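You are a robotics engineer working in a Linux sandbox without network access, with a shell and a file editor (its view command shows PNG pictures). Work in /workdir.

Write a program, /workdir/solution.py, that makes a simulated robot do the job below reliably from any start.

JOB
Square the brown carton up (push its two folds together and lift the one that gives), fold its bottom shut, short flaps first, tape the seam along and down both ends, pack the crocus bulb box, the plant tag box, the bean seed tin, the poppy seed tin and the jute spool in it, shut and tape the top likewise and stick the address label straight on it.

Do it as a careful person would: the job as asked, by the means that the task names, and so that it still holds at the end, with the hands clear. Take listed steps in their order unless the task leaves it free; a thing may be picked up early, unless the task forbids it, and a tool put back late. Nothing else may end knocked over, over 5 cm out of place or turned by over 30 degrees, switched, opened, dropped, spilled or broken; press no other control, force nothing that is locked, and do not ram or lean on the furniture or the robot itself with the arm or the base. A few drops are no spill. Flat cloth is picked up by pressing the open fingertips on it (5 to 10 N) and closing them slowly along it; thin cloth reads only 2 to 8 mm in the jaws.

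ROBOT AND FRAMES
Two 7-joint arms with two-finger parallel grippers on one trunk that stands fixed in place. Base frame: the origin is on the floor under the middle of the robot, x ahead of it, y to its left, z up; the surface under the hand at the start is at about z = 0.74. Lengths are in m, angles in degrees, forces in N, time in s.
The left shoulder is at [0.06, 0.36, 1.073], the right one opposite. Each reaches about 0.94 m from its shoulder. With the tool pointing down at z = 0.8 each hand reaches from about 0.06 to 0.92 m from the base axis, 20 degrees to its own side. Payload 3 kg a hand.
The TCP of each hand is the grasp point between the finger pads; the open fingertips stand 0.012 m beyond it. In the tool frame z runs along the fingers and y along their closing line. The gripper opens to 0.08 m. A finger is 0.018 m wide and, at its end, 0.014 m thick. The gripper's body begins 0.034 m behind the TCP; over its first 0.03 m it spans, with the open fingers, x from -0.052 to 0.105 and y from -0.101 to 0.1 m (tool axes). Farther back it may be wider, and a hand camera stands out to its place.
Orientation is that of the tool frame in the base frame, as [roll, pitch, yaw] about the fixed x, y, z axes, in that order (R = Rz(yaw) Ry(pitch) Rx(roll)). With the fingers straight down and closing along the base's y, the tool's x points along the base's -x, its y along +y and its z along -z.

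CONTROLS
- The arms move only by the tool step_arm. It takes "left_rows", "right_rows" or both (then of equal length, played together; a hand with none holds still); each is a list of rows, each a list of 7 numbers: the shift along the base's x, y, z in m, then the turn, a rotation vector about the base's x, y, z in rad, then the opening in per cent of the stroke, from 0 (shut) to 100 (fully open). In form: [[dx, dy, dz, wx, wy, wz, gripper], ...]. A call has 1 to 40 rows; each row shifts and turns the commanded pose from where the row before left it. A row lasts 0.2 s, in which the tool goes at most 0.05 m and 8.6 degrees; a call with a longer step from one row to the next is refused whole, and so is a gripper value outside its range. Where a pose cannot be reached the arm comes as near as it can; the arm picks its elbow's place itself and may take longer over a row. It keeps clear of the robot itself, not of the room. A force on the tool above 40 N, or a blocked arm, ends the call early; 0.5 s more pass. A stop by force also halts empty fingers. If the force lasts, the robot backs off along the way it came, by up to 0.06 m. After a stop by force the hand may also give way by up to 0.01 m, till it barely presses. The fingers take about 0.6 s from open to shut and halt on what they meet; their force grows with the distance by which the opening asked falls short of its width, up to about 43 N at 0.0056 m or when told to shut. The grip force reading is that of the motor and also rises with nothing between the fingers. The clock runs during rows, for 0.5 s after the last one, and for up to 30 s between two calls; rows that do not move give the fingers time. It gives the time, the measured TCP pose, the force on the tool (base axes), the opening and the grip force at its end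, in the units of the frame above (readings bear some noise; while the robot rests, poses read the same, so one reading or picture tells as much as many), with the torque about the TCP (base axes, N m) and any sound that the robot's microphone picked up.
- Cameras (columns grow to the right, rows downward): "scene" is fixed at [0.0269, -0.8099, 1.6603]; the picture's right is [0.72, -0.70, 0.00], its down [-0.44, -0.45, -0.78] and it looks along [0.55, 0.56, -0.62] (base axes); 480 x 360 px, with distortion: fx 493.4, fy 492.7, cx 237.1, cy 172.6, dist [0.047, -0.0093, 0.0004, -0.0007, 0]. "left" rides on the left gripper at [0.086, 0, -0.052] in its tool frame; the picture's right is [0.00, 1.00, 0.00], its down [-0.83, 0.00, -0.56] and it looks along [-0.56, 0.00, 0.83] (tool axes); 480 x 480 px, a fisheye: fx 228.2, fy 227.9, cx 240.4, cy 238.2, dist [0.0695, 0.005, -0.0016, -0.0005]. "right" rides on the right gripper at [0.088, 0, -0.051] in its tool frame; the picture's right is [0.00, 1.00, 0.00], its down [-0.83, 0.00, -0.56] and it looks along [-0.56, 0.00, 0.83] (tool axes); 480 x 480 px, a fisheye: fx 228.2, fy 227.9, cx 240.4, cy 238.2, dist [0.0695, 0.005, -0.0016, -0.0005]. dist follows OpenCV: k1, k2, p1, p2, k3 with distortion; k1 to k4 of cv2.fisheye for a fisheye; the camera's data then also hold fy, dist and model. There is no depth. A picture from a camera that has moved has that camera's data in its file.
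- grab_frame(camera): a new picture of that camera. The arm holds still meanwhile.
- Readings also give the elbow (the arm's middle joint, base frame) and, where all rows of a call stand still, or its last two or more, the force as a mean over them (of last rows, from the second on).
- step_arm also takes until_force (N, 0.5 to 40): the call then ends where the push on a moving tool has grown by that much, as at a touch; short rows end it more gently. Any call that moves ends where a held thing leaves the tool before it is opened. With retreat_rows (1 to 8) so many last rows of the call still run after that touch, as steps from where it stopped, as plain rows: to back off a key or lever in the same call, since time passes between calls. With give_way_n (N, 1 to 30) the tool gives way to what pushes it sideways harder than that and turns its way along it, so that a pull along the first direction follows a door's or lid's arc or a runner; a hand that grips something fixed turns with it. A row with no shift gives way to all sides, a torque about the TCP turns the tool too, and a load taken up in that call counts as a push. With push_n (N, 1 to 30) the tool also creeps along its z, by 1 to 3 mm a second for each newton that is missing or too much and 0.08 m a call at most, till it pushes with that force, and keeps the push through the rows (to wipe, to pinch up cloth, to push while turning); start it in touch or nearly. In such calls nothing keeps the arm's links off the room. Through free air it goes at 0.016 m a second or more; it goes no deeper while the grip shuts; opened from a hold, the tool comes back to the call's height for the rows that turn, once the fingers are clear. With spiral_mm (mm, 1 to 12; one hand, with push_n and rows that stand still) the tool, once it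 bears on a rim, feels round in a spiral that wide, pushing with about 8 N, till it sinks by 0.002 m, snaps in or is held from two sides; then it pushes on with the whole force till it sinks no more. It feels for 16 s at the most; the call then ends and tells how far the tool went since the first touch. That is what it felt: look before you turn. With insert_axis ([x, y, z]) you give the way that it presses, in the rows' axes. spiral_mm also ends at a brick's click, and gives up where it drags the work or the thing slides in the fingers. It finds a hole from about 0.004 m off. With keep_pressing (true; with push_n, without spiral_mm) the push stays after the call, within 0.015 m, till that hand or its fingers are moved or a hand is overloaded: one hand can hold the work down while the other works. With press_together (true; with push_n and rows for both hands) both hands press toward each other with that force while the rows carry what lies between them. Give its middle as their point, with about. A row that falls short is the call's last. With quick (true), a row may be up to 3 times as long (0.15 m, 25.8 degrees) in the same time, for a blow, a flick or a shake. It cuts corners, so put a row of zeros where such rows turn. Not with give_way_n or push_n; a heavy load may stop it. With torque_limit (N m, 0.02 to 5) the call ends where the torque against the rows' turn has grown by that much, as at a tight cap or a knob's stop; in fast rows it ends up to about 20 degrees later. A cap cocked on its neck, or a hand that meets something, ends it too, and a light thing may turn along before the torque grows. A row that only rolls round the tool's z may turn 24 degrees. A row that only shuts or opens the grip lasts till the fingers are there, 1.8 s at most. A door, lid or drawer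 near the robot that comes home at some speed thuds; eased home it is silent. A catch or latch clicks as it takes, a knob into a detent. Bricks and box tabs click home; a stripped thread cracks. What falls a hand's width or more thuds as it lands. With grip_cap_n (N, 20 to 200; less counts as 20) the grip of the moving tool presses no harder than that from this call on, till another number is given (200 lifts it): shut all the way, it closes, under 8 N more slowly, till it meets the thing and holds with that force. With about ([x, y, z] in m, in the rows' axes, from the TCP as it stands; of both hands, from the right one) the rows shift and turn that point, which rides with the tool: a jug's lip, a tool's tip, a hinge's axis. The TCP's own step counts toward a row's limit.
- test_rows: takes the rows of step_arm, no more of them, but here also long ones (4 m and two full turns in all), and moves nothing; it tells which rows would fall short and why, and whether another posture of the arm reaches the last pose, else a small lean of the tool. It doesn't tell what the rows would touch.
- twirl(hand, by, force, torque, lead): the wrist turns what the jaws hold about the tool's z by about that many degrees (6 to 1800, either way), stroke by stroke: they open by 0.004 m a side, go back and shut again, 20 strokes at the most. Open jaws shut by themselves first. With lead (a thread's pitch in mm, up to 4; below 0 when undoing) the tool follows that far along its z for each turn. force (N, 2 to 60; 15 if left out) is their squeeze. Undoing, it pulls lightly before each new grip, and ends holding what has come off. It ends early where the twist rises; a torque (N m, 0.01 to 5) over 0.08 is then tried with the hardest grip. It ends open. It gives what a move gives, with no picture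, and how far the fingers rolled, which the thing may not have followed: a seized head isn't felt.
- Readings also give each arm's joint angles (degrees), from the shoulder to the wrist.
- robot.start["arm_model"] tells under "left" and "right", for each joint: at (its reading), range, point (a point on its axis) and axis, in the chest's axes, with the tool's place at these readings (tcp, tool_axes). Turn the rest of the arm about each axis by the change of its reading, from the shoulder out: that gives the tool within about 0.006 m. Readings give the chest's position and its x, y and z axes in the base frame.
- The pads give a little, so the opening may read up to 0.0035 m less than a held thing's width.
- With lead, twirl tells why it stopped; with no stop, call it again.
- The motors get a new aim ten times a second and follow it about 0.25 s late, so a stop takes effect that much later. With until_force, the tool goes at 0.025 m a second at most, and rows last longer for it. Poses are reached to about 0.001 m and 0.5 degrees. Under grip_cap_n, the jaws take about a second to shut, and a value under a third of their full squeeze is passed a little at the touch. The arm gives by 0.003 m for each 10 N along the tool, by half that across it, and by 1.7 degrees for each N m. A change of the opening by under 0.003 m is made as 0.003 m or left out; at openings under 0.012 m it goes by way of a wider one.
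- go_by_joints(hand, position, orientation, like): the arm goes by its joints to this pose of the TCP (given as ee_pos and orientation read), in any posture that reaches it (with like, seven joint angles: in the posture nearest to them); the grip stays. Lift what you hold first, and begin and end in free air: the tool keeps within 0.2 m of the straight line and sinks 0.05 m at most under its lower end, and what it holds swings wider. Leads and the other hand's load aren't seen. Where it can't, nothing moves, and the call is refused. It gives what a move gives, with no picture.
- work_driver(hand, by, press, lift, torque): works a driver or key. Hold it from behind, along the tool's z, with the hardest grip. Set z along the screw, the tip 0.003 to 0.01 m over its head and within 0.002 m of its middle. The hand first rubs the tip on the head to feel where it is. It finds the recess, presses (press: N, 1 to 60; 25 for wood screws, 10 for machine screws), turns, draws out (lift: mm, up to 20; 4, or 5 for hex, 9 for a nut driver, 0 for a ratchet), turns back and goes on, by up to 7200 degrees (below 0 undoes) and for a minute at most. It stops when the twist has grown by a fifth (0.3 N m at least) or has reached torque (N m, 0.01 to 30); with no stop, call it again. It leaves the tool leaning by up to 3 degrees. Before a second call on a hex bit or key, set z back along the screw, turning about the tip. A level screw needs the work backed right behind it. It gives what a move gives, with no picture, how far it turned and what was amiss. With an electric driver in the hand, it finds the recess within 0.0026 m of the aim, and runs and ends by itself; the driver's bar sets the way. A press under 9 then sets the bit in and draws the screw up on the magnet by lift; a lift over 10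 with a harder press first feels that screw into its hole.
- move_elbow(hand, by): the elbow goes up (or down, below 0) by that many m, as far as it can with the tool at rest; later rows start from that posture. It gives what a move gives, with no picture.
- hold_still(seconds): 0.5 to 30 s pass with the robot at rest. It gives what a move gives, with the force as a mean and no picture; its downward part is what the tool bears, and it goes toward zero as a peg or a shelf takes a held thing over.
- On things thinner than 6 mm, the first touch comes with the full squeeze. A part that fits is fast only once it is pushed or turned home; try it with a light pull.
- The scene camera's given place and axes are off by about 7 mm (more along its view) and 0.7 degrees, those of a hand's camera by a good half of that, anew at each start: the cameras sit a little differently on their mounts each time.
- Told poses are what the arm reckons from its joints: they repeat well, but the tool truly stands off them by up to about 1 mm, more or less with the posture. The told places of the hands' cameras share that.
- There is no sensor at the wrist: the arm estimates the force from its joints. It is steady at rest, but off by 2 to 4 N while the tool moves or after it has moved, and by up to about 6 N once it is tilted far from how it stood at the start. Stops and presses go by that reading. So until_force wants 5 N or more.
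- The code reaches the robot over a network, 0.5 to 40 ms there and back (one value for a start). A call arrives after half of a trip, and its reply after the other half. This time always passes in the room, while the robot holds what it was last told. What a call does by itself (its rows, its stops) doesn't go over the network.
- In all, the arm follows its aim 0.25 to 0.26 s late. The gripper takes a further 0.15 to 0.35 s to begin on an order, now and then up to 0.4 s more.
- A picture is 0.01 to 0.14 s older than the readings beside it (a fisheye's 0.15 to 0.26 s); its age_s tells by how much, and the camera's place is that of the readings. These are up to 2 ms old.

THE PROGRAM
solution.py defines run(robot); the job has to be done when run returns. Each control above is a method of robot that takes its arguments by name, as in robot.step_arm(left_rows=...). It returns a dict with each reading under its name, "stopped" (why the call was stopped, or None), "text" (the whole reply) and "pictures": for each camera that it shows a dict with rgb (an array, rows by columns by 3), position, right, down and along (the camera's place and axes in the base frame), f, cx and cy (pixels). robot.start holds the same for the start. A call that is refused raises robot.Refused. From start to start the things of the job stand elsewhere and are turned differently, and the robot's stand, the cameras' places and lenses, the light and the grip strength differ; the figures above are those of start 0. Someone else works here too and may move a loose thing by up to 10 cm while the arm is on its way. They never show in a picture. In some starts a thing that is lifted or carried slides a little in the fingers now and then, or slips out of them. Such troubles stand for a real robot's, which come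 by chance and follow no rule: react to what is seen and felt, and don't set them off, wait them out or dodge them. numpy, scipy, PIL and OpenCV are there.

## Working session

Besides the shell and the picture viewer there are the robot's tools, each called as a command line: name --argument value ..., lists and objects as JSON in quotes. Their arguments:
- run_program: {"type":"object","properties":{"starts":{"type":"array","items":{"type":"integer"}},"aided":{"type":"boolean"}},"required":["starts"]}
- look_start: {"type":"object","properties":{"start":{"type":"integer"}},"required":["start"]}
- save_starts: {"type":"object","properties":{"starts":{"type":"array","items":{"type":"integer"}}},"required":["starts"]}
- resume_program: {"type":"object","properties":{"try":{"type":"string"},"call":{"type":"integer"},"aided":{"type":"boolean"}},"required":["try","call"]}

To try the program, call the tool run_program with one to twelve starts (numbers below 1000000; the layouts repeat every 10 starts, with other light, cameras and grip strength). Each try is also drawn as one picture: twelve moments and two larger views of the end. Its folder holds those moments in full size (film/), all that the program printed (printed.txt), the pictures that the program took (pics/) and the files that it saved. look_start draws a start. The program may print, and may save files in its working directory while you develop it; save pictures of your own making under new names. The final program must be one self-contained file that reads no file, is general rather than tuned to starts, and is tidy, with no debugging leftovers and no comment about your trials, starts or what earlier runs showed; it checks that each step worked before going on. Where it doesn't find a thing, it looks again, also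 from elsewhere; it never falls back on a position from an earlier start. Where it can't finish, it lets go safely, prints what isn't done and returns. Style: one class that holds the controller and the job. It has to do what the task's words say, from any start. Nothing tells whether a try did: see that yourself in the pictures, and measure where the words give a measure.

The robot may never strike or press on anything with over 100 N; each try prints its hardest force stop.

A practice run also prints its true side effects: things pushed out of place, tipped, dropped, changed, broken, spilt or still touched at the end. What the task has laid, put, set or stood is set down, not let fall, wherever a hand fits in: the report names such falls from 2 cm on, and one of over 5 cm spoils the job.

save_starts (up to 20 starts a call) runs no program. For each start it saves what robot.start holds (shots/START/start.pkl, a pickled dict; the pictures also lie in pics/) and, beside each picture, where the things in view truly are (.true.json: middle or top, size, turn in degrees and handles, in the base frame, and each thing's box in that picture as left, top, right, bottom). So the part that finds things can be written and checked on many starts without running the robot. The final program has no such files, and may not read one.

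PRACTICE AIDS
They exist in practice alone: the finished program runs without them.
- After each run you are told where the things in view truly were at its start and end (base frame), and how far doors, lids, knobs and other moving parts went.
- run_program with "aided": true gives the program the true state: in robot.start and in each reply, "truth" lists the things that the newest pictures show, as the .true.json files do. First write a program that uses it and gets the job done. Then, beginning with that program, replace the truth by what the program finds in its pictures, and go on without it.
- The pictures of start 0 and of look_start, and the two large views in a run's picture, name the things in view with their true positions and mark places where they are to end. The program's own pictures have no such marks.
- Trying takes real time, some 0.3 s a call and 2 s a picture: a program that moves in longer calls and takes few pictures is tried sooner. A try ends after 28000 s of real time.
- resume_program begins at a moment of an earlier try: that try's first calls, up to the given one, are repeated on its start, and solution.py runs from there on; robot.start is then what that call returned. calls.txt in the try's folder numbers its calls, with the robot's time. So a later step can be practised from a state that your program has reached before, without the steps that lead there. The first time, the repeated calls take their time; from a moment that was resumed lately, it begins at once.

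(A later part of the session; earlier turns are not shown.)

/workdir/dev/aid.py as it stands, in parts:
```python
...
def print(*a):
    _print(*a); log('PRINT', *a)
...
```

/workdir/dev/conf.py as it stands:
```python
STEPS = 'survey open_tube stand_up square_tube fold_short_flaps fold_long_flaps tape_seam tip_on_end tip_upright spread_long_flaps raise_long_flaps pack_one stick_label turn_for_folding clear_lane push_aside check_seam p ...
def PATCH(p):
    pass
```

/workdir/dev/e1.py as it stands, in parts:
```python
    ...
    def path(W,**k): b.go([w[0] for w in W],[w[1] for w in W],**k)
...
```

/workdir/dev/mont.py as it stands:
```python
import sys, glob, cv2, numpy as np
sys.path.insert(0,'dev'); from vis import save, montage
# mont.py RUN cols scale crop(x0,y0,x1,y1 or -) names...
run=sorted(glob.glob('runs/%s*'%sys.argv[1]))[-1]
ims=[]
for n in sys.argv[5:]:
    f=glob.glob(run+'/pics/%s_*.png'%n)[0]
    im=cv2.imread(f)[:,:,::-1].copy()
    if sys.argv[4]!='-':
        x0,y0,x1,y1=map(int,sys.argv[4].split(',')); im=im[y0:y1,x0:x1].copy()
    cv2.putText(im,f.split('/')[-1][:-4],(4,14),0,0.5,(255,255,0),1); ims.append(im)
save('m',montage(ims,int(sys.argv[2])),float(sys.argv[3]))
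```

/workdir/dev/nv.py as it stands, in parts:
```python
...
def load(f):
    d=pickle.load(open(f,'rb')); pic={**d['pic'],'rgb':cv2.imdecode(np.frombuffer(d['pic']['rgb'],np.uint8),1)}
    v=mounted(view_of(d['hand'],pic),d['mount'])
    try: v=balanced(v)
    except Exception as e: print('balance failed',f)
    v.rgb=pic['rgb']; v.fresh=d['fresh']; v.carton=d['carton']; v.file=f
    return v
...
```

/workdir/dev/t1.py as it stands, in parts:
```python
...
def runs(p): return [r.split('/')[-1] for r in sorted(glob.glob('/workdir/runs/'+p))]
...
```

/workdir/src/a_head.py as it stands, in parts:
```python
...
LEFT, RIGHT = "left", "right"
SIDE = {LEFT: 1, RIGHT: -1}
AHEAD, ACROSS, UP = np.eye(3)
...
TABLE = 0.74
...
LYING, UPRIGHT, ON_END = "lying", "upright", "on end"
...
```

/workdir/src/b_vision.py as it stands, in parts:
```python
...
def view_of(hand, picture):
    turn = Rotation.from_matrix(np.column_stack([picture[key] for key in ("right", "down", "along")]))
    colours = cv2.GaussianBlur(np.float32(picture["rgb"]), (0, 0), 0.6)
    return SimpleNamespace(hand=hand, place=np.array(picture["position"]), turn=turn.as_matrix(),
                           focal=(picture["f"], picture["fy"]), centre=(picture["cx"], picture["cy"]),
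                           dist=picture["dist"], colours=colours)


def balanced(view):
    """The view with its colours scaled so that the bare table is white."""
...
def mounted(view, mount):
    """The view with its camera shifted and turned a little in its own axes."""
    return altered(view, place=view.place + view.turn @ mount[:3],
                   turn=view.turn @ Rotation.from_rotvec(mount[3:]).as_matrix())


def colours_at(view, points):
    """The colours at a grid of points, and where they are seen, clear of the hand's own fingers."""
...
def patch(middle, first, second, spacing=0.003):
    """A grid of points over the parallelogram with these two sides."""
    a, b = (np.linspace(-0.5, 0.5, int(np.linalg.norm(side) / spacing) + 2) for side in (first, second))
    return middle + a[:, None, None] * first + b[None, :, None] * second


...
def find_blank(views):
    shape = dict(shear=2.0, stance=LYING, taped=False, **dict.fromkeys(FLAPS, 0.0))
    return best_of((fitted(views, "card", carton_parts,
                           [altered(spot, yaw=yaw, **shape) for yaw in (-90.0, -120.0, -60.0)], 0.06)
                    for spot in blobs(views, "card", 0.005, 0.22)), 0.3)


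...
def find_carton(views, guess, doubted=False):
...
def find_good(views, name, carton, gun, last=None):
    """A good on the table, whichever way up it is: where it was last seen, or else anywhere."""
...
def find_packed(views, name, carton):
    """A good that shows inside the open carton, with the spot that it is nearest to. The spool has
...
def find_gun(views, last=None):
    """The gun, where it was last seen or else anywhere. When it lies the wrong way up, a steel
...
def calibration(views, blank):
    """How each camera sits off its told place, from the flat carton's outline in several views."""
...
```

View /workdir/v/m.png

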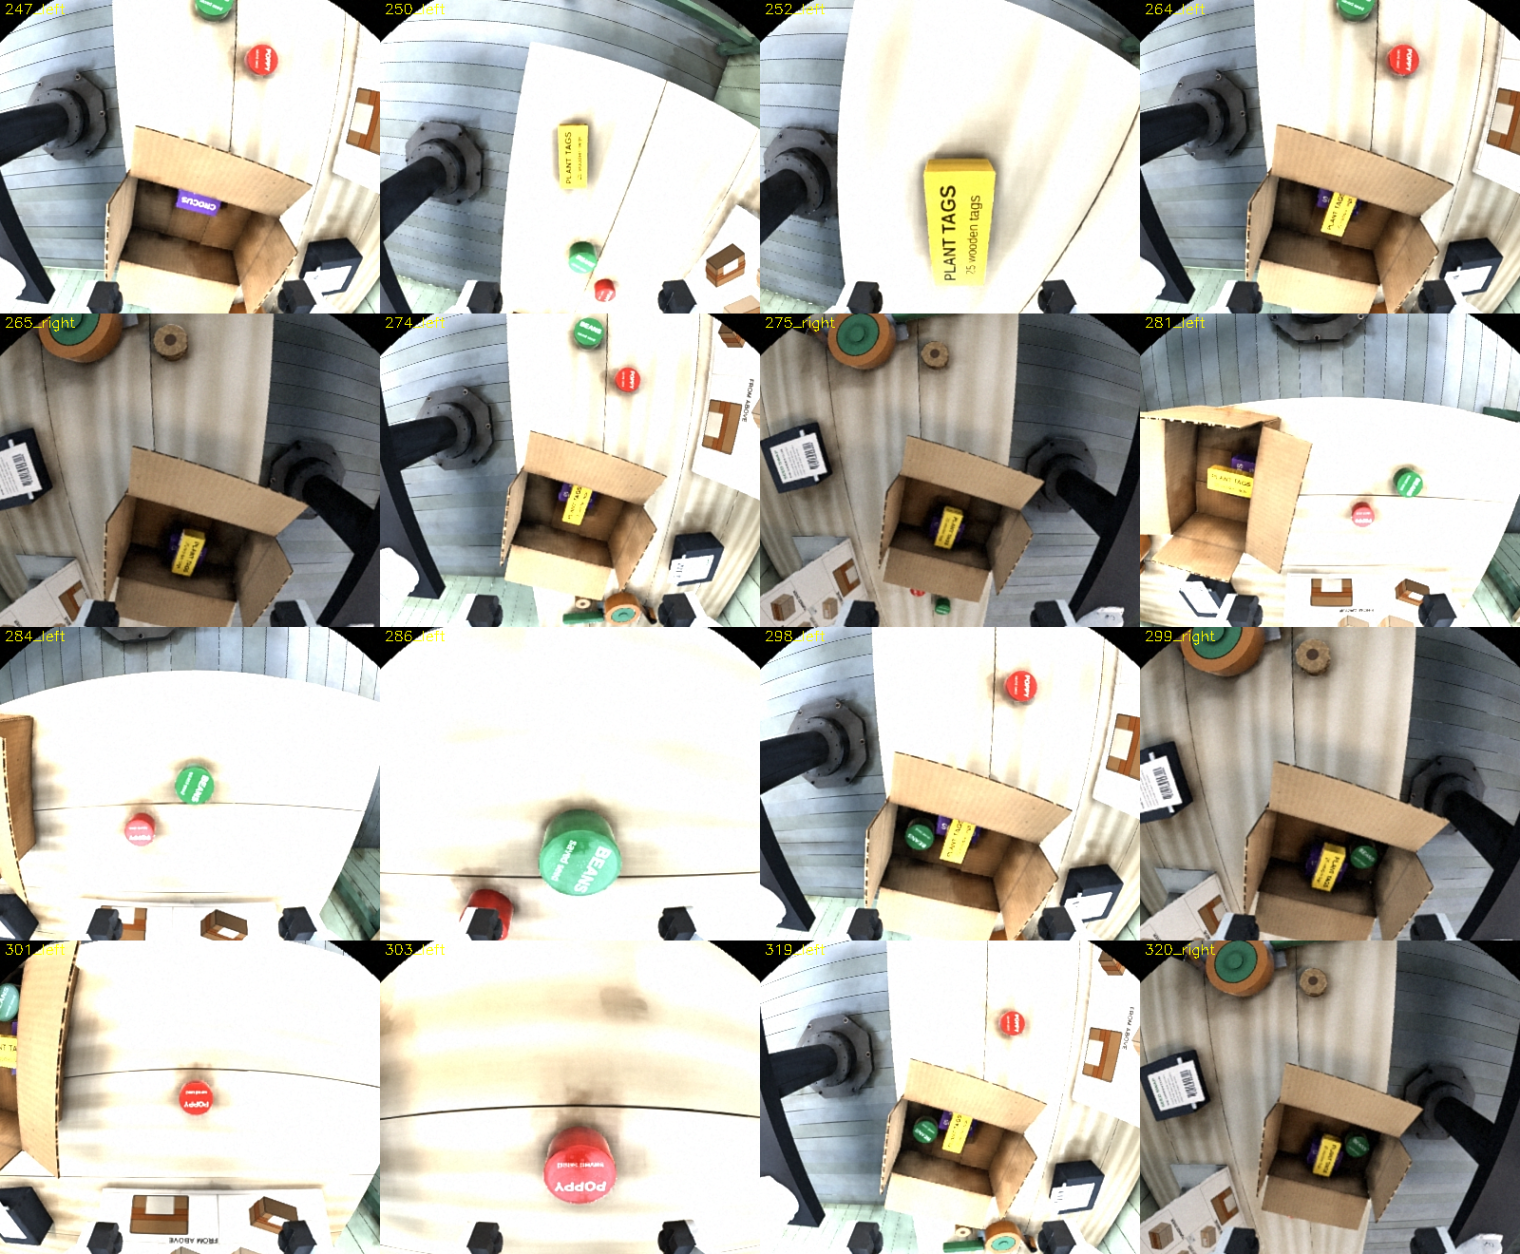

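```bash
cd /workdir
cat runs/093_start57/pics/264_left.json | cut -c1-700; echo; cat dev/nv.py | head -50; cat dev/mk.py; python3 dev/mont.py 093_start57 4 0.8 - 322 323 333 334 336 345 346 349 350 352 353 355
```

```text
{"position": [0.6367, 0.0648, 1.0974], "right": [1.0, 0.004, 0.0014], "down": [0.0025, -0.8268, 0.5626], "along": [0.0034, -0.5626, -0.8268], "f": 228.2, "cx": 240.4, "cy": 238.2, "fy": 227.9, "dist": [0.0695, 0.005, -0.0016, -0.0005], "model": "fisheye", "age_s": 0.24}

"""new-format views offline"""
from off import *
import os
def load(f):
    d=pickle.load(open(f,'rb')); pic={**d['pic'],'rgb':cv2.imdecode(np.frombuffer(d['pic']['rgb'],np.uint8),1)}
    v=mounted(view_of(d['hand'],pic),d['mount'])
    try: v=balanced(v)
    except Exception as e: print('balance failed',f)
    v.rgb=pic['rgb']; v.fresh=d['fresh']; v.carton=d['carton']; v.file=f
    return v
def views(run,call):
    return [load(f) for f in sorted(glob.glob('/workdir/runs/%s/see_%03d_*.pkl'%(run,call)))]
def proj(v,P):
    l=(P-v.place)@v.turn; r=np.hypot(l[:,0],l[:,1])+1e-9; a=np.arctan2(r,l[:,2]); b=a*np.polyval([*v.dist[::-1],1],a**2)/r
    return np.column_stack([l[:,0]*b*v.focal[0]+v.centre[0],l[:,1]*b*v.focal[1]+v.centre[1]])
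def overlay(v,parts=(),col=(0,255,0),im=None):
    im=np.ascontiguousarray(v.rgb[...,::-1]).copy() if im is None else im
    for p in parts:
        ed=[(i,j) for i in range(8) for j in range(i) if bin(i^j).count('1')==1] if len(p)==8 else [(i,i//18*18+(i+1)%18) for i in range(len(p))]
        for i,j in ed:
            q=proj(v,np.linspace(p[i],p[j],6)); cv2.polylines(im,[np.int32(q*16)],False,col,1,cv2.LINE_AA,4)
    return im
def save(ims,cols=3,sc=1):
    ims=[cv2.resize(i,None,fx=sc,fy=sc,interpolation=cv2.INTER_AREA) for i in ims]
    h=max(i.shape[0] for i in ims); w=max(i.shape[1] for i in ims); out=np.zeros((h*-(-len(ims)//cols),w*cols,3),np.uint8)
    for k,i in enumerate(ims): out[k//cols*h:k//cols*h+i.shape[0],k%cols*w:k%cols*w+i.shape[1]]=i if i.ndim==3 else i[...,None]
    cv2.imwrite('/workdir/v/m.png',out)
src_aid=open('/workdir/dev/aid.py').read(); exec(src_aid[src_aid.index('def truth_carton'):src_aid.index('P = None')])
"""mk.py [final | RUN CALL]: builds solution.py"""
import sys, glob, base64, os
os.chdir('/workdir')
src = ''.join(open(f).read() for f in sorted(glob.glob('src/*.py')))
if sys.argv[1:] != ['final']:
    state, call = None, 0
    if len(sys.argv) > 2:
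        call = int(sys.argv[2]); state = base64.b64encode(open(glob.glob('runs/%s*/state_%03d.pkl' % (sys.argv[1], call))[0], 'rb').read())
    src += '\nRESUME, RESUME_CALL = %r, %d\n' % (state, call) + open('dev/conf.py').read() + open('dev/aid.py').read()
    src += 'STOP = %r\n' % os.environ.get('STOP')
    if os.environ.get('EXP'): src += open('dev/exp.py').read()
open('solution.py', 'w').write(src)
compile(src, 'solution.py', 'exec')
```

View /workdir/v/m.png

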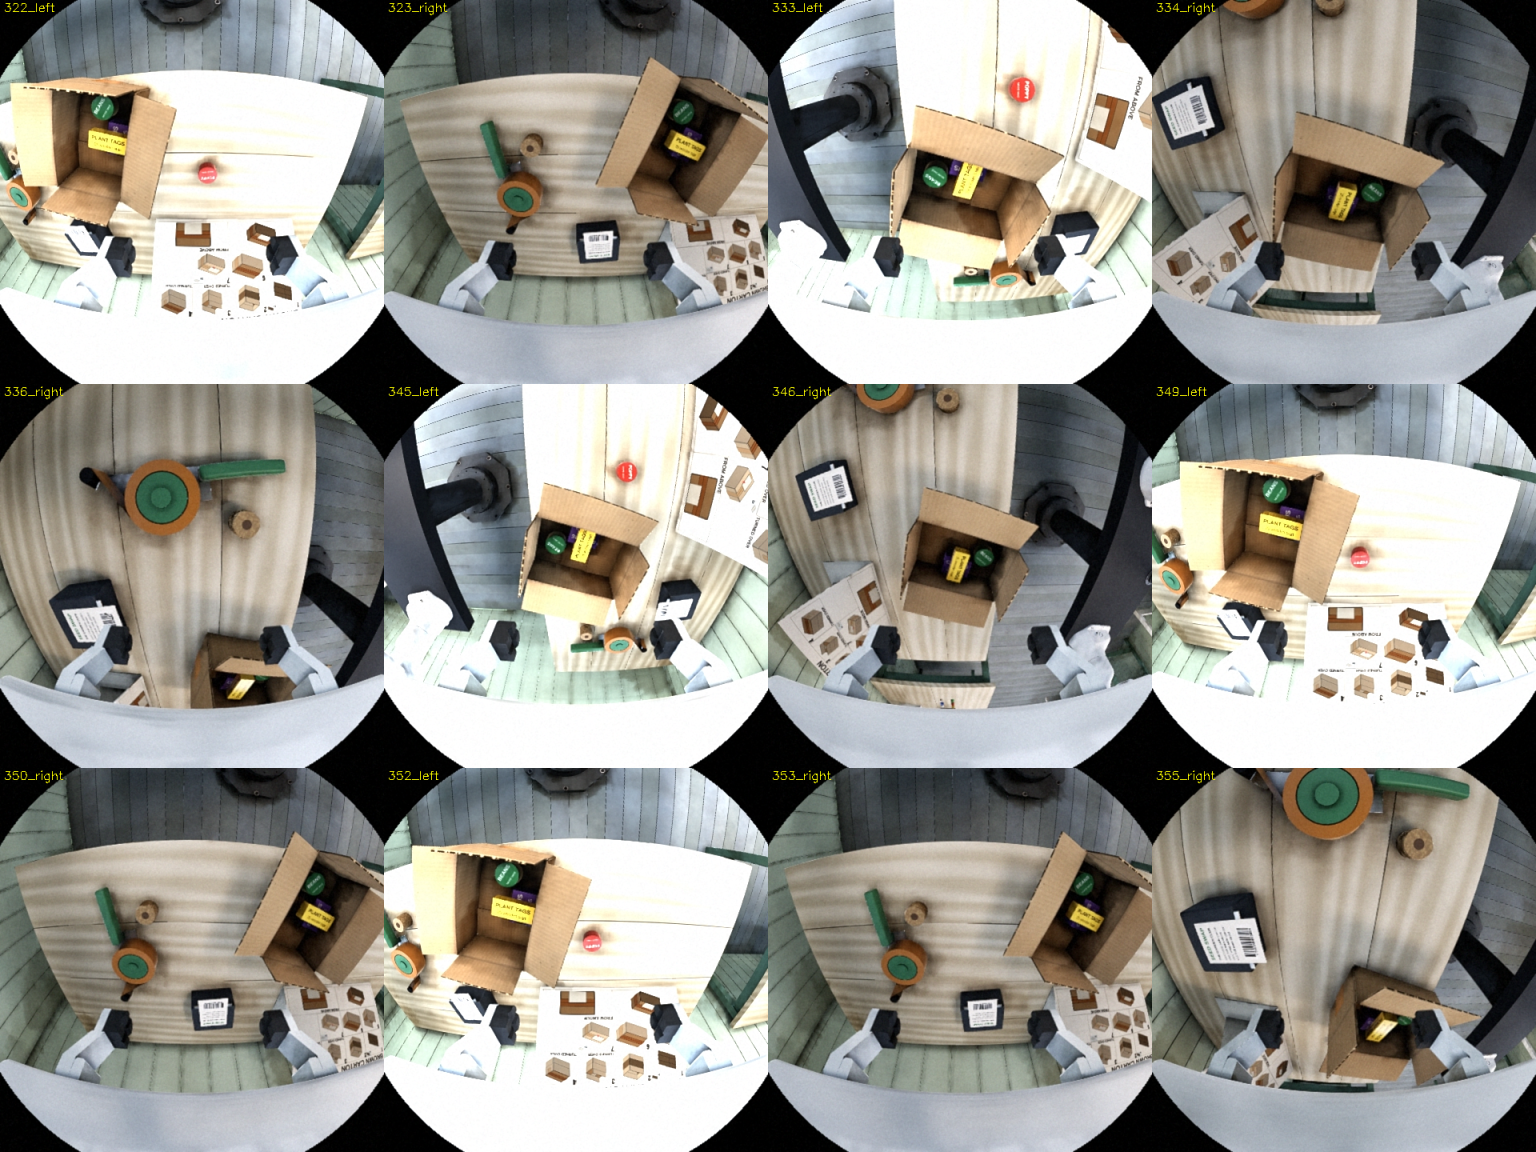

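```bash
cd /workdir; cat dev/off.py | head -20; cat > dev/pv.py <<'E'
"""views from pics/ of any run (final builds too)"""
from nv import *
import json, functools
def rundir(run): return sorted(glob.glob('/workdir/runs/%s*'%run))[-1]
def raw(f):
    d=json.load(open(f[:-4]+'.json')); d['rgb']=cv2.imread(f)[:,:,::-1].copy()
    v=view_of(os.path.basename(f)[:-4].split('_')[1],d); v.rgb=d['rgb']; v.file=f; v.call=int(os.path.basename(f).split('_')[0])
    return v
def files(run): return sorted((f for f in glob.glob(rundir(run)+'/pics/*.png') if not os.path.basename(f).startswith('000')),key=lambda f:int(os.path.basename(f).split('_')[0]))
@functools.cache
def cal(run):
    c='/workdir/v/cal_%s.pkl'%run
    if os.path.exists(c): return pickle.load(open(c,'rb'))
    vs=[balanced(raw(f)) for f in files(run)[:6]]
    r=calibration(vs,find_blank(vs)); pickle.dump(r,open(c,'wb')); return r
def pv(run,*calls):
    out=[]
    for c in calls:
        v=raw(glob.glob(rundir(run)+'/pics/%03d_*.png'%c)[0]); out.append(balanced(mounted(v,cal(run)[0][v.hand])))
    return out
def show(t): return None if t is None else {k:(round(float(v),3) if isinstance(v,(float,np.floating)) else v) for k,v in vars(t).items()}
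E
cat > /tmp/a.py <<'E'
import sys; sys.path.insert(0,'/workdir/dev')
from pv import *
R='093_start57'
vs=pv(R,2,3,6,7); gun=find_gun(vs); print(show(gun))
g=SimpleNamespace(x=.64,y=-.14,yaw=-16.,shear=90.,stance=UPRIGHT,taped=True,near=0.,far=0.,left=-65.,right=-65.)
for calls in ((264,265),(274,275),(319,320),(345,346),(364,365)):
    vs=pv(R,*calls); c=find_carton(vs,g,True); print(calls,show(c))
    print('  out',show(find_good(vs,'plant tag box',c,gun)),'in',show(find_packed(vs,'plant tag box',c)))
E
python3 /tmp/a.py; python3 dev/mont.py 093_start57 4 0.8 - 536 543 550 551 553 574 575 591 592 594 603 607
```

```text
"""offline harness: from off import *"""
import glob, sys, pickle, json, time
sys.path.insert(0, '/workdir/dev')
exec(''.join(open(f).read() for f in sorted(glob.glob('/workdir/src/*.py'))))
np.set_printoptions(precision=3, suppress=True, linewidth=200)
def blank_packer():
    return Packer(SimpleNamespace(start=pickle.load(open('/workdir/shots/0/start.pkl', 'rb'))))
def from_state(run, call):
    p = blank_packer(); vars(p).update(pickle.load(open(glob.glob('/workdir/runs/%s*/state_%03d.pkl' % (run, call))[0], 'rb'))); return p
{'x': 0.727, 'y': -0.517, 'yaw': 6.896, 'flipped': False, 'cover': 7711.679, 'match': 0.859}
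(264, 265) {'x': 0.638, 'y': -0.14, 'yaw': -17.182, 'shear': 91.683, 'stance': 'upright', 'taped': True, 'near': 2.071, 'far': 1.129, 'left': -64.558, 'right': -61.204, 'cover': 58391.953, 'match': 0.745}
  out {'x': 0.507, 'y': -0.343, 'yaw': 62.836, 'name': 'plant tag box', 'size': (0.085, 0.036, 0.024), 'axis': None, 'cover': 444.228, 'match': 0.7} in {'name': 'plant tag box', 'size': (0.085, 0.036, 0.024), 'axis': None, 'spot': 'left'}
(274, 275) {'x': 0.638, 'y': -0.14, 'yaw': -17.384, 'shear': 92.14, 'stance': 'upright', 'taped': True, 'near': 1.349, 'far': 1.651, 'left': -64.418, 'right': -60.563, 'cover': 38572.609, 'match': 0.756}
  out {'x': 0.708, 'y': -0.381, 'yaw': 78.59, 'name': 'plant tag box', 'size': (0.085, 0.036, 0.024), 'axis': None, 'cover': 397.642, 'match': 0.69} in {'name': 'plant tag box', 'size': (0.085, 0.036, 0.024), 'axis': None, 'spot': 'near'}
(319, 320) {'x': 0.638, 'y': -0.14, 'yaw': -17.182, 'shear': 91.998, 'stance': 'upright', 'taped': True, 'near': 1.916, 'far': 1.149, 'left': -63.667, 'right': -60.771, 'cover': 24226.215, 'match': 0.734}
  out None in {'name': 'plant tag box', 'size': (0.085, 0.036, 0.024), 'axis': None, 'spot': 'left'}
(345, 346) {'x': 0.641, 'y': -0.099, 'yaw': -17.387, 'shear': 91.944, 'stance': 'upright', 'taped': True, 'near': 2.129, 'far': 2.737, 'left': -63.681, 'right': -60.464, 'cover': 39442.648, 'match': 0.787}
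  out {'x': 0.705, 'y': -0.334, 'yaw': 96.339, 'name': 'plant tag box', 'size': (0.085, 0.036, 0.024), 'axis': None, 'cover': 397.22, 'match': 0.633} in {'name': 'plant tag box', 'size': (0.085, 0.036, 0.024), 'axis': None, 'spot': 'left'}
(364, 365) {'x': 0.641, 'y': -0.1, 'yaw': -17.42, 'shear': 91.915, 'stance': 'upright', 'taped': True, 'near': 2.239, 'far': 2.785, 'left': -63.364, 'right': -59.716, 'cover': 37897.57, 'match': 0.761}
  out None in {'name': 'plant tag box', 'size': (0.085, 0.036, 0.024), 'axis': None, 'spot': 'near'}
```

View /workdir/v/m.png

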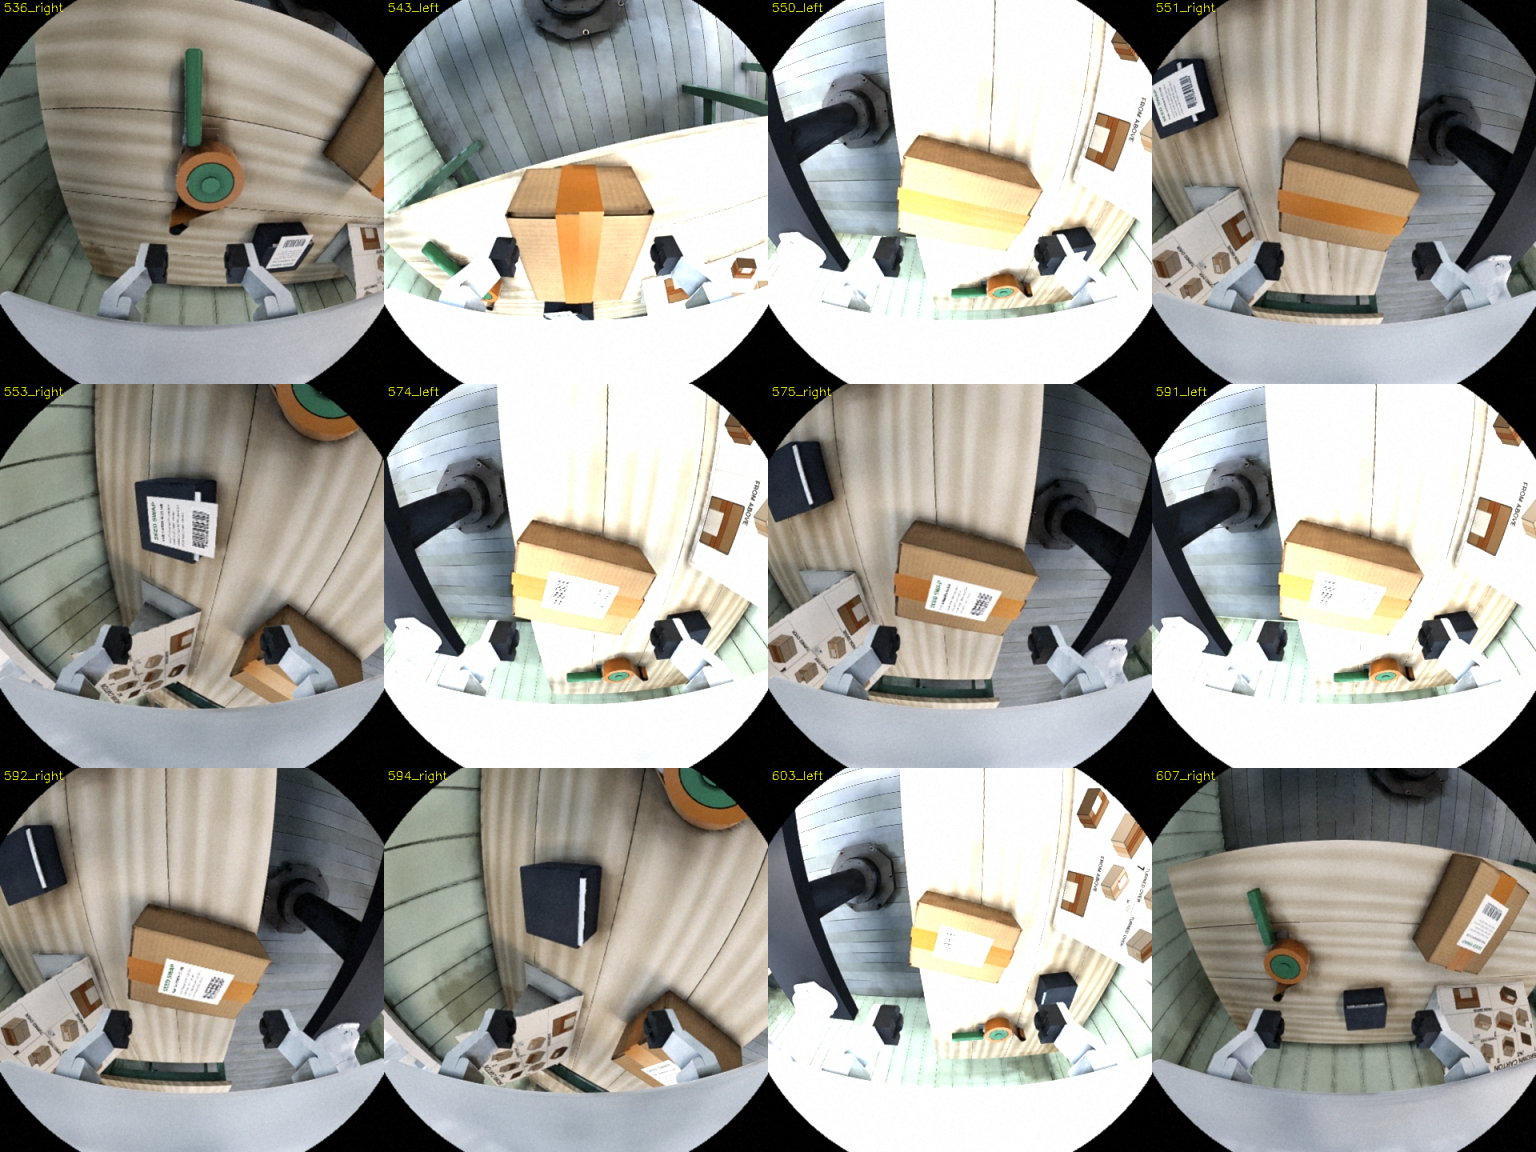

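```bash
cd /workdir; cat > dev/audit.py <<'E'
"""audit.py RUN [starts]: per start: packed carton (2 views), bottom tape (2), top tape (2), end"""
import sys; sys.path.insert(0,'/workdir/dev')
from pv import *
rows=[]
for d in sorted(glob.glob('/workdir/runs/%s_start*'%sys.argv[1]),key=lambda d:int(d.split('start')[-1])):
    if len(sys.argv)>2 and d.split('start')[-1] not in sys.argv[2:]: continue
    run=os.path.basename(d); fs=files(run); vs=[]
    for f in fs:
        j=json.load(open(f[:-4]+'.json')); vs.append((f,np.array(j['position']),np.array(j['along'])))
    tape=[i for i,(f,p,a) in enumerate(vs[:-1]) if 'left' in f and 'right' in vs[i+1][0] and p[0]<0.5 and a[0]>0.4 and vs[i+1][2][0]<-0.3]
    gun=[i for i,(f,p,a) in enumerate(vs) if 'right' in f and a[1]>0.6 and abs(a[2])<0.75 and i<tape[-1] and i>tape[0] and 'left' not in vs[i-1][0]]
    best=(-1,0)
    # the open carton with the most goods in it: last pair before the top is folded
    g=SimpleNamespace(x=.64,y=-.14,yaw=-16.,shear=90.,stance=UPRIGHT,taped=True,near=0.,far=0.,left=-65.,right=-65.)
    pairs=[i for i in range(tape[0],tape[-1]) if 'left' in vs[i][0] and 'right' in vs[i+1][0] and abs(vs[i][2][1]+.56)<.1]
    singles=[i for i in range(tape[0]+2,tape[-1]) if vs[i][1][2]<0.93 and i not in gun]
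    k=[i for i in pairs if i>max(s for s in singles if s<pairs[-5])][0]
    ims=[]
    for i,box in ((k,(110,90,370,330)),(k+1,(110,90,370,330)),(tape[0],(90,130,390,400)),(tape[0]+1,(90,100,390,370)),(tape[-1],(90,130,390,400)),(tape[-1]+1,(90,100,390,370))):
        im=cv2.imread(vs[i][0])[box[1]:box[3],box[0]:box[2]]; im=cv2.resize(im,(220,200),interpolation=cv2.INTER_AREA)
        if i in (k,k+1): im=np.uint8(255*(im/255)**.7)
        cv2.putText(im,run.split('start')[-1]+' '+os.path.basename(vs[i][0])[:5],(3,12),0,.45,(0,255,255),1); ims.append(im)
    ims.append(cv2.resize(cv2.imread(sorted(glob.glob(d+'/film/*.png'))[-1]),(266,200),interpolation=cv2.INTER_AREA))
    rows.append(np.hstack(ims))
cv2.imwrite('/workdir/v/m.png',np.vstack(rows))
E
python3 dev/audit.py 093 50 51 52 53 54
```

```text
(no output)
```

View /workdir/v/m.png

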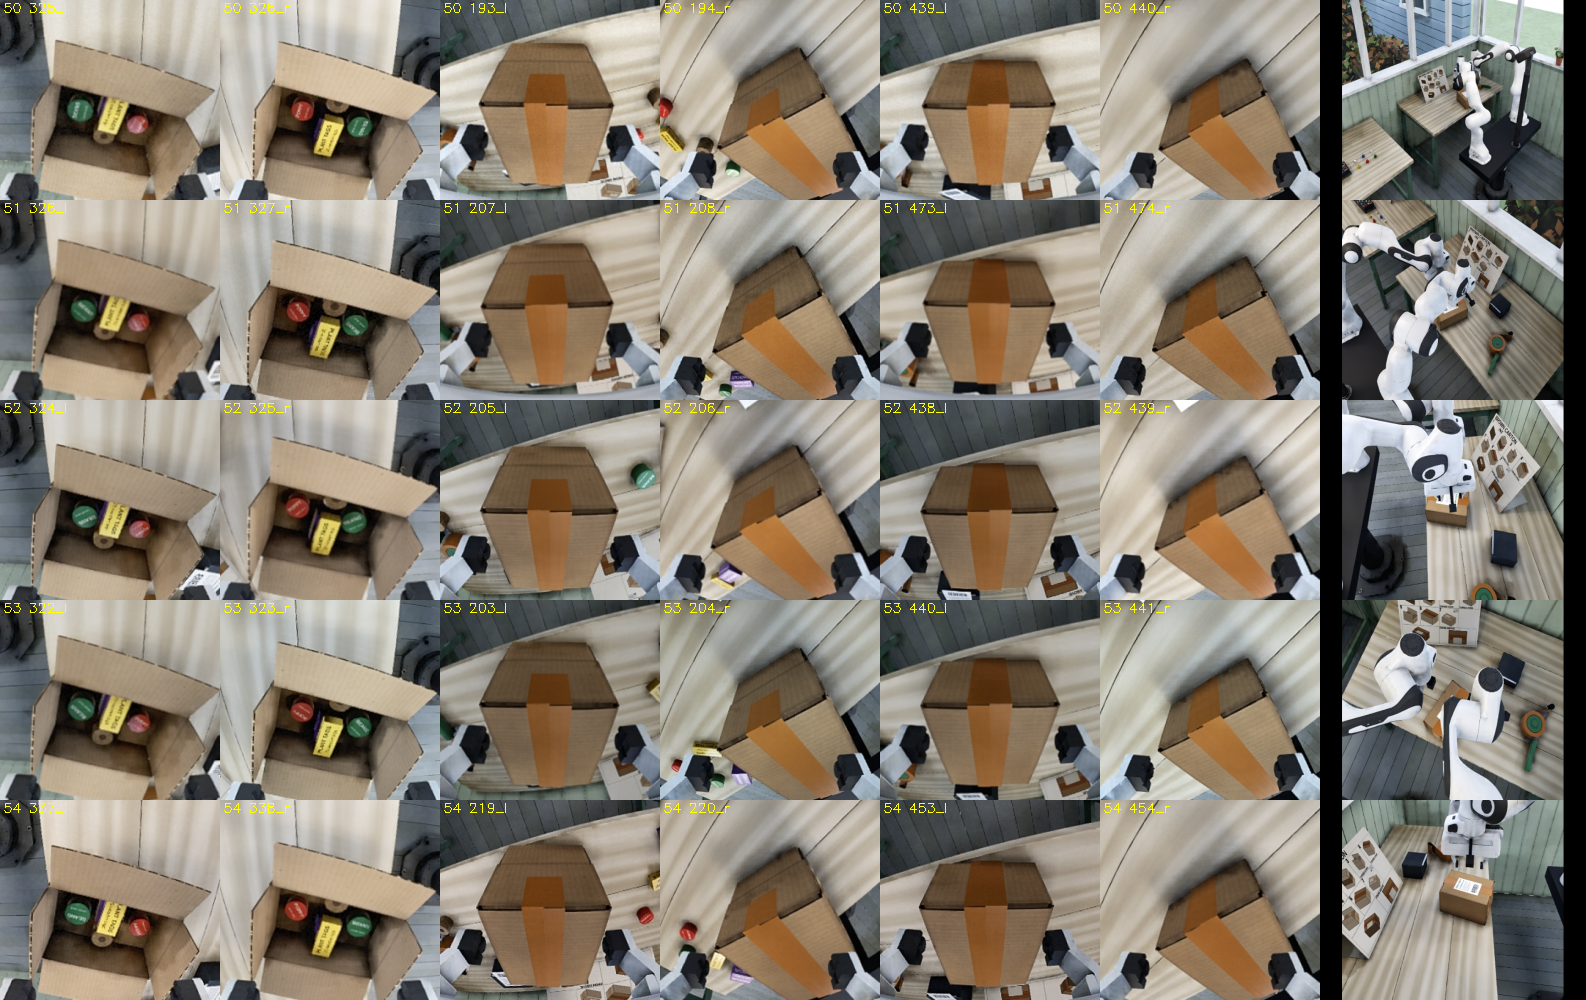

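```bash
cd /workdir; python3 dev/audit.py 093 55 56 57 58 59
```

```text
(no output)
```

View /workdir/v/m.png

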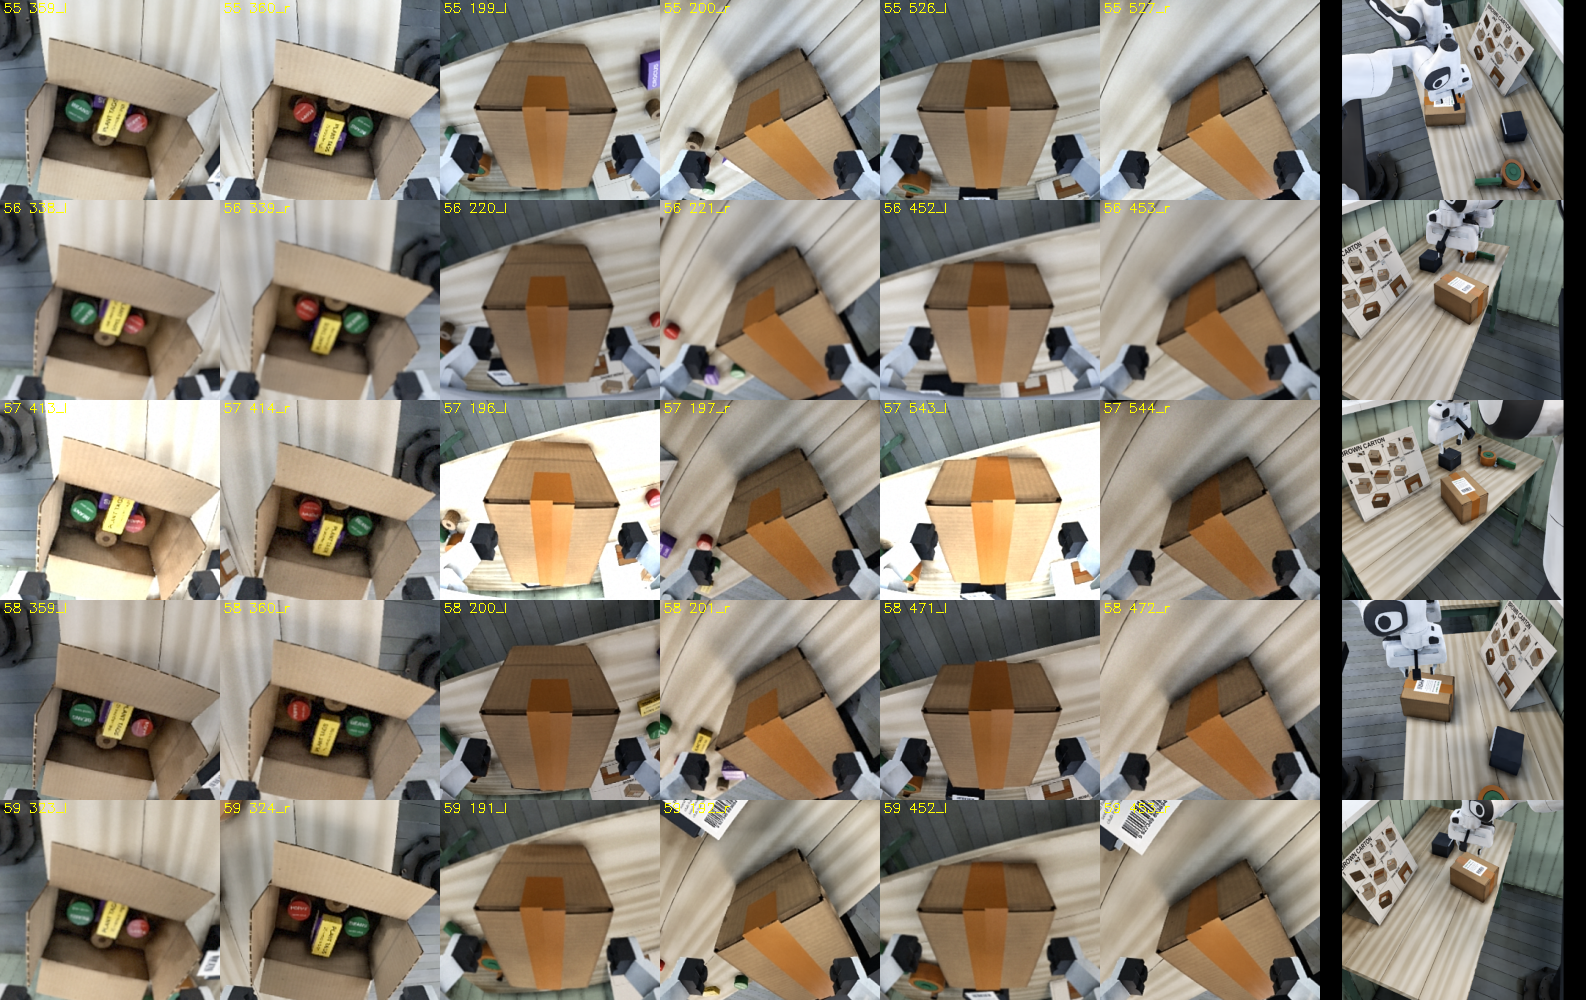

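```bash
cd /workdir; python3 - <<'E'
import cv2,glob,numpy as np
a=cv2.imread('runs/093_start55/film.png')[600:]; b=cv2.imread('runs/093_start51/film.png')[600:]
cv2.imwrite('v/m.png',np.vstack([a,b]))
E
ls runs/093_start59/pics | grep png | cut -c1-5 | tr '\n' ' '; grep -n -v "step_arm$\|grab_frame$" runs/093_start59/calls.txt | head -30
```

```text
000_l 000_r 000_s 002_l 003_r 006_l 007_r 009_l 010_r 019_l 020_r 038_l 039_r 051_l 052_r 077_l 078_r 092_l 093_r 108_l 109_r 119_l 120_r 125_r 127_r 133_r 137_r 184_r 187_l 188_r 191_l 192_r 204_l 205_r 217_l 218_r 225_l 226_r 228_l 230_l 241_l 243_l 255_l 256_r 258_l 260_l 272_l 273_r 275_l 277_l 289_l 290_r 292_l 294_l 306_l 307_r 309_l 311_l 323_l 324_r 333_l 334_r 356_l 357_r 359_l 360_r 376_l 377_r 386_l 387_r 391_r 393_r 399_r 402_r 446_r 449_l 450_r 452_l 453_r 460_l 461_r 463_r 482_l 483_r 498_l 499_r 23:23 53.6 s hold_still
27:27 62.7 s go_by_joints
46:46 129.5 s hold_still
50:50 145.3 s hold_still
57:57 156.8 s go_by_joints
65:65 186.8 s hold_still
69:69 194.4 s go_by_joints
77:77 218.6 s hold_still
90:90 248.7 s hold_still
169:169 406.7 s go_by_joints
181:181 439.6 s go_by_joints
298:298 679.7 s hold_still
311:311 698.1 s go_by_joints
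322:322 747.9 s hold_still
330:330 760.4 s go_by_joints
337:337 784.1 s hold_still
```

View /workdir/v/m.png

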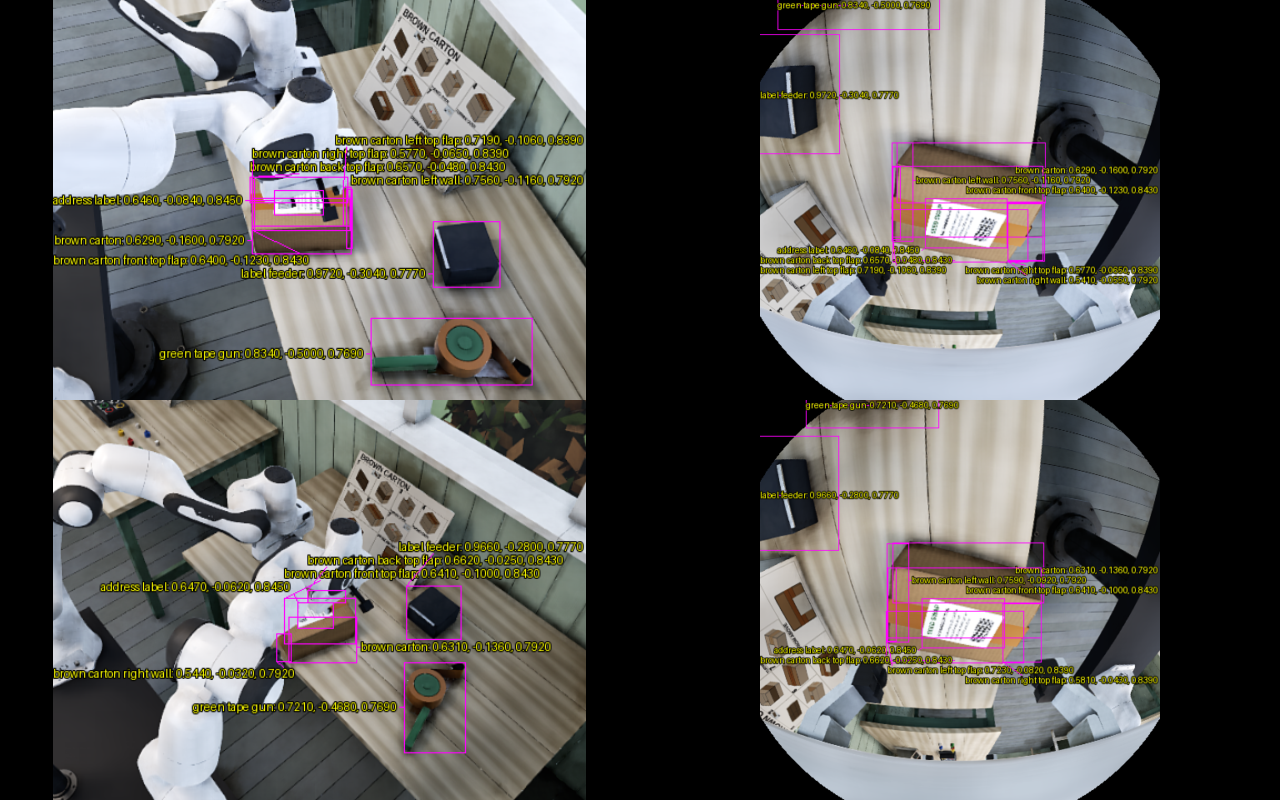

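save_starts --starts '[200,201,202,203,204,205,206,207,208,209,210,211,212,213,214,215,216,217,218,219]'

```text
shots/200: start.pkl, pics/000_scene.true.json, pics/000_right.true.json, pics/000_left.true.json
shots/201: start.pkl, pics/000_scene.true.json, pics/000_right.true.json, pics/000_left.true.json
shots/202: start.pkl, pics/000_scene.true.json, pics/000_right.true.json, pics/000_left.true.json
shots/203: start.pkl, pics/000_scene.true.json, pics/000_right.true.json, pics/000_left.true.json
shots/204: start.pkl, pics/000_scene.true.json, pics/000_right.true.json, pics/000_left.true.json
shots/205: start.pkl, pics/000_scene.true.json, pics/000_right.true.json, pics/000_left.true.json
shots/206: start.pkl, pics/000_scene.true.json, pics/000_right.true.json, pics/000_left.true.json
shots/207: start.pkl, pics/000_scene.true.json, pics/000_right.true.json, pics/000_left.true.json
shots/208: start.pkl, pics/000_scene.true.json, pics/000_right.true.json, pics/000_left.true.json
shots/209: start.pkl, pics/000_scene.true.json, pics/000_right.true.json, pics/000_left.true.json
shots/210: start.pkl, pics/000_scene.true.json, pics/000_right.true.json, pics/000_left.true.json
shots/211: start.pkl, pics/000_scene.true.json, pics/000_right.true.json, pics/000_left.true.json
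shots/212: start.pkl, pics/000_scene.true.json, pics/000_right.true.json, pics/000_left.true.json
shots/213: start.pkl, pics/000_scene.true.json, pics/000_right.true.json, pics/000_left.true.json
shots/214: start.pkl, pics/000_scene.true.json, pics/000_right.true.json, pics/000_left.true.json
shots/215: start.pkl, pics/000_scene.true.json, pics/000_right.true.json, pics/000_left.true.json
shots/216: start.pkl, pics/000_scene.true.json, pics/000_right.true.json, pics/000_left.true.json
shots/217: start.pkl, pics/000_scene.true.json, pics/000_right.true.json, pics/000_left.true.json
shots/218: start.pkl, pics/000_scene.true.json, pics/000_right.true.json, pics/000_left.true.json
shots/219: start.pkl, pics/000_scene.true.json, pics/000_right.true.json, pics/000_left.true.json
```

```bash
cd /workdir; cat > dev/expo.py <<'E'
import sys; sys.path.insert(0,'/workdir/dev')
from pv import *
dirs={int(d.split('/')[-1]):d for d in glob.glob('/workdir/shots/*')}
for d in sorted(glob.glob('/workdir/runs/*_start*')): dirs.setdefault(int(d.split('start')[-1]),d)
out=[]
for s,d in sorted(dirs.items()):
    for h in SIDE:
        f=glob.glob(d+'/pics/000_%s.png'%h) or glob.glob(d+'/pics/*%s.png'%h)
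        if not f: continue
        v=raw(f[0]); b=balanced(v); white=np.nanmedian(v.colours[100:300,100:380]/(b.colours[100:300,100:380]+1e-9),(0,1))
        pts=patch(np.array([0.7,-0.12,TABLE]),AHEAD*.3,ACROSS*.9,.006); c,seen=colours_at(v,pts)
        g=np.float32(v.rgb[...,1]); noise=np.median(abs(g-cv2.medianBlur(v.rgb[...,1].copy(),3))[100:300,100:380]); 
        body=g[440:460,200:280]; noise=np.std(body-cv2.GaussianBlur(body,(0,0),3))
        sharp=np.percentile(np.hypot(*np.gradient(g))[60:400,60:420],99.7)/white[1]
        out.append((s,h[0],*white,np.mean(c[seen].min(1)>247),noise,sharp,np.log(white[0]/white[2])))
pickle.dump(out,open('/workdir/v/expo.pkl','wb'))
A=np.array([o[2:] for o in out]); print(len(out),'pics; pct 0 2 10 50 90 98 100')
for k,n in enumerate('r g b burnt noise sharp cast'.split()): print(n,np.percentile(A[:,k],[0,2,10,50,90,98,100]))
for k,n,sg in ((3,'burnt',-1),(1,'dark',1),(4,'noise',-1),(5,'blur',1),(6,'warm',-1),(6,'cool',1)):
    print(n,[(out[i][0],out[i][1],round(float(A[i,k]),2)) for i in np.argsort(sg*A[:,k])[:7]])
E
python3 dev/expo.py
```

```text
200 pics; pct 0 2 10 50 90 98 100
r [151.444 163.688 175.605 197.762 218.423 229.853 254.66 ]
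g [137.573 160.231 170.2   191.627 211.962 222.663 254.65 ]
b [126.022 146.432 160.215 182.053 201.291 209.941 254.66 ]
burnt [0.    0.    0.    0.    0.    0.001 0.514]
noise [ 0.766  0.853  1.007  1.654  3.216  9.959 17.009]
sharp [0.243 0.248 0.277 0.359 0.44  0.47  0.511]
cast [-0.047 -0.005  0.036  0.086  0.148  0.197  0.282]
burnt [(57, 'l', 0.51), (12, 'r', 0.01), (27, 'r', 0.0), (5, 'r', 0.0), (55, 'r', 0.0), (2, 'r', 0.0), (2, 'l', 0.0)]
dark [(2, 'l', 137.57), (30, 'r', 148.05), (112, 'r', 154.06), (15, 'l', 158.07), (53, 'l', 160.28), (212, 'l', 160.43), (30, 'l', 160.83)]
noise [(21, 'l', 17.01), (200, 'l', 13.58), (6, 'l', 11.34), (40, 'l', 10.46), (214, 'r', 9.95), (209, 'l', 7.69), (113, 'l', 7.45)]
blur [(56, 'r', 0.24), (210, 'l', 0.24), (113, 'l', 0.24), (215, 'l', 0.25), (26, 'r', 0.25), (56, 'l', 0.25), (116, 'l', 0.25)]
warm [(100, 'r', 0.28), (35, 'l', 0.27), (32, 'r', 0.2), (117, 'r', 0.2), (2, 'r', 0.2), (2, 'l', 0.18), (212, 'l', 0.18)]
cool [(216, 'l', -0.05), (23, 'l', -0.01), (119, 'r', -0.01), (114, 'r', -0.0), (24, 'l', -0.0), (49, 'r', -0.0), (55, 'l', -0.0)]
```

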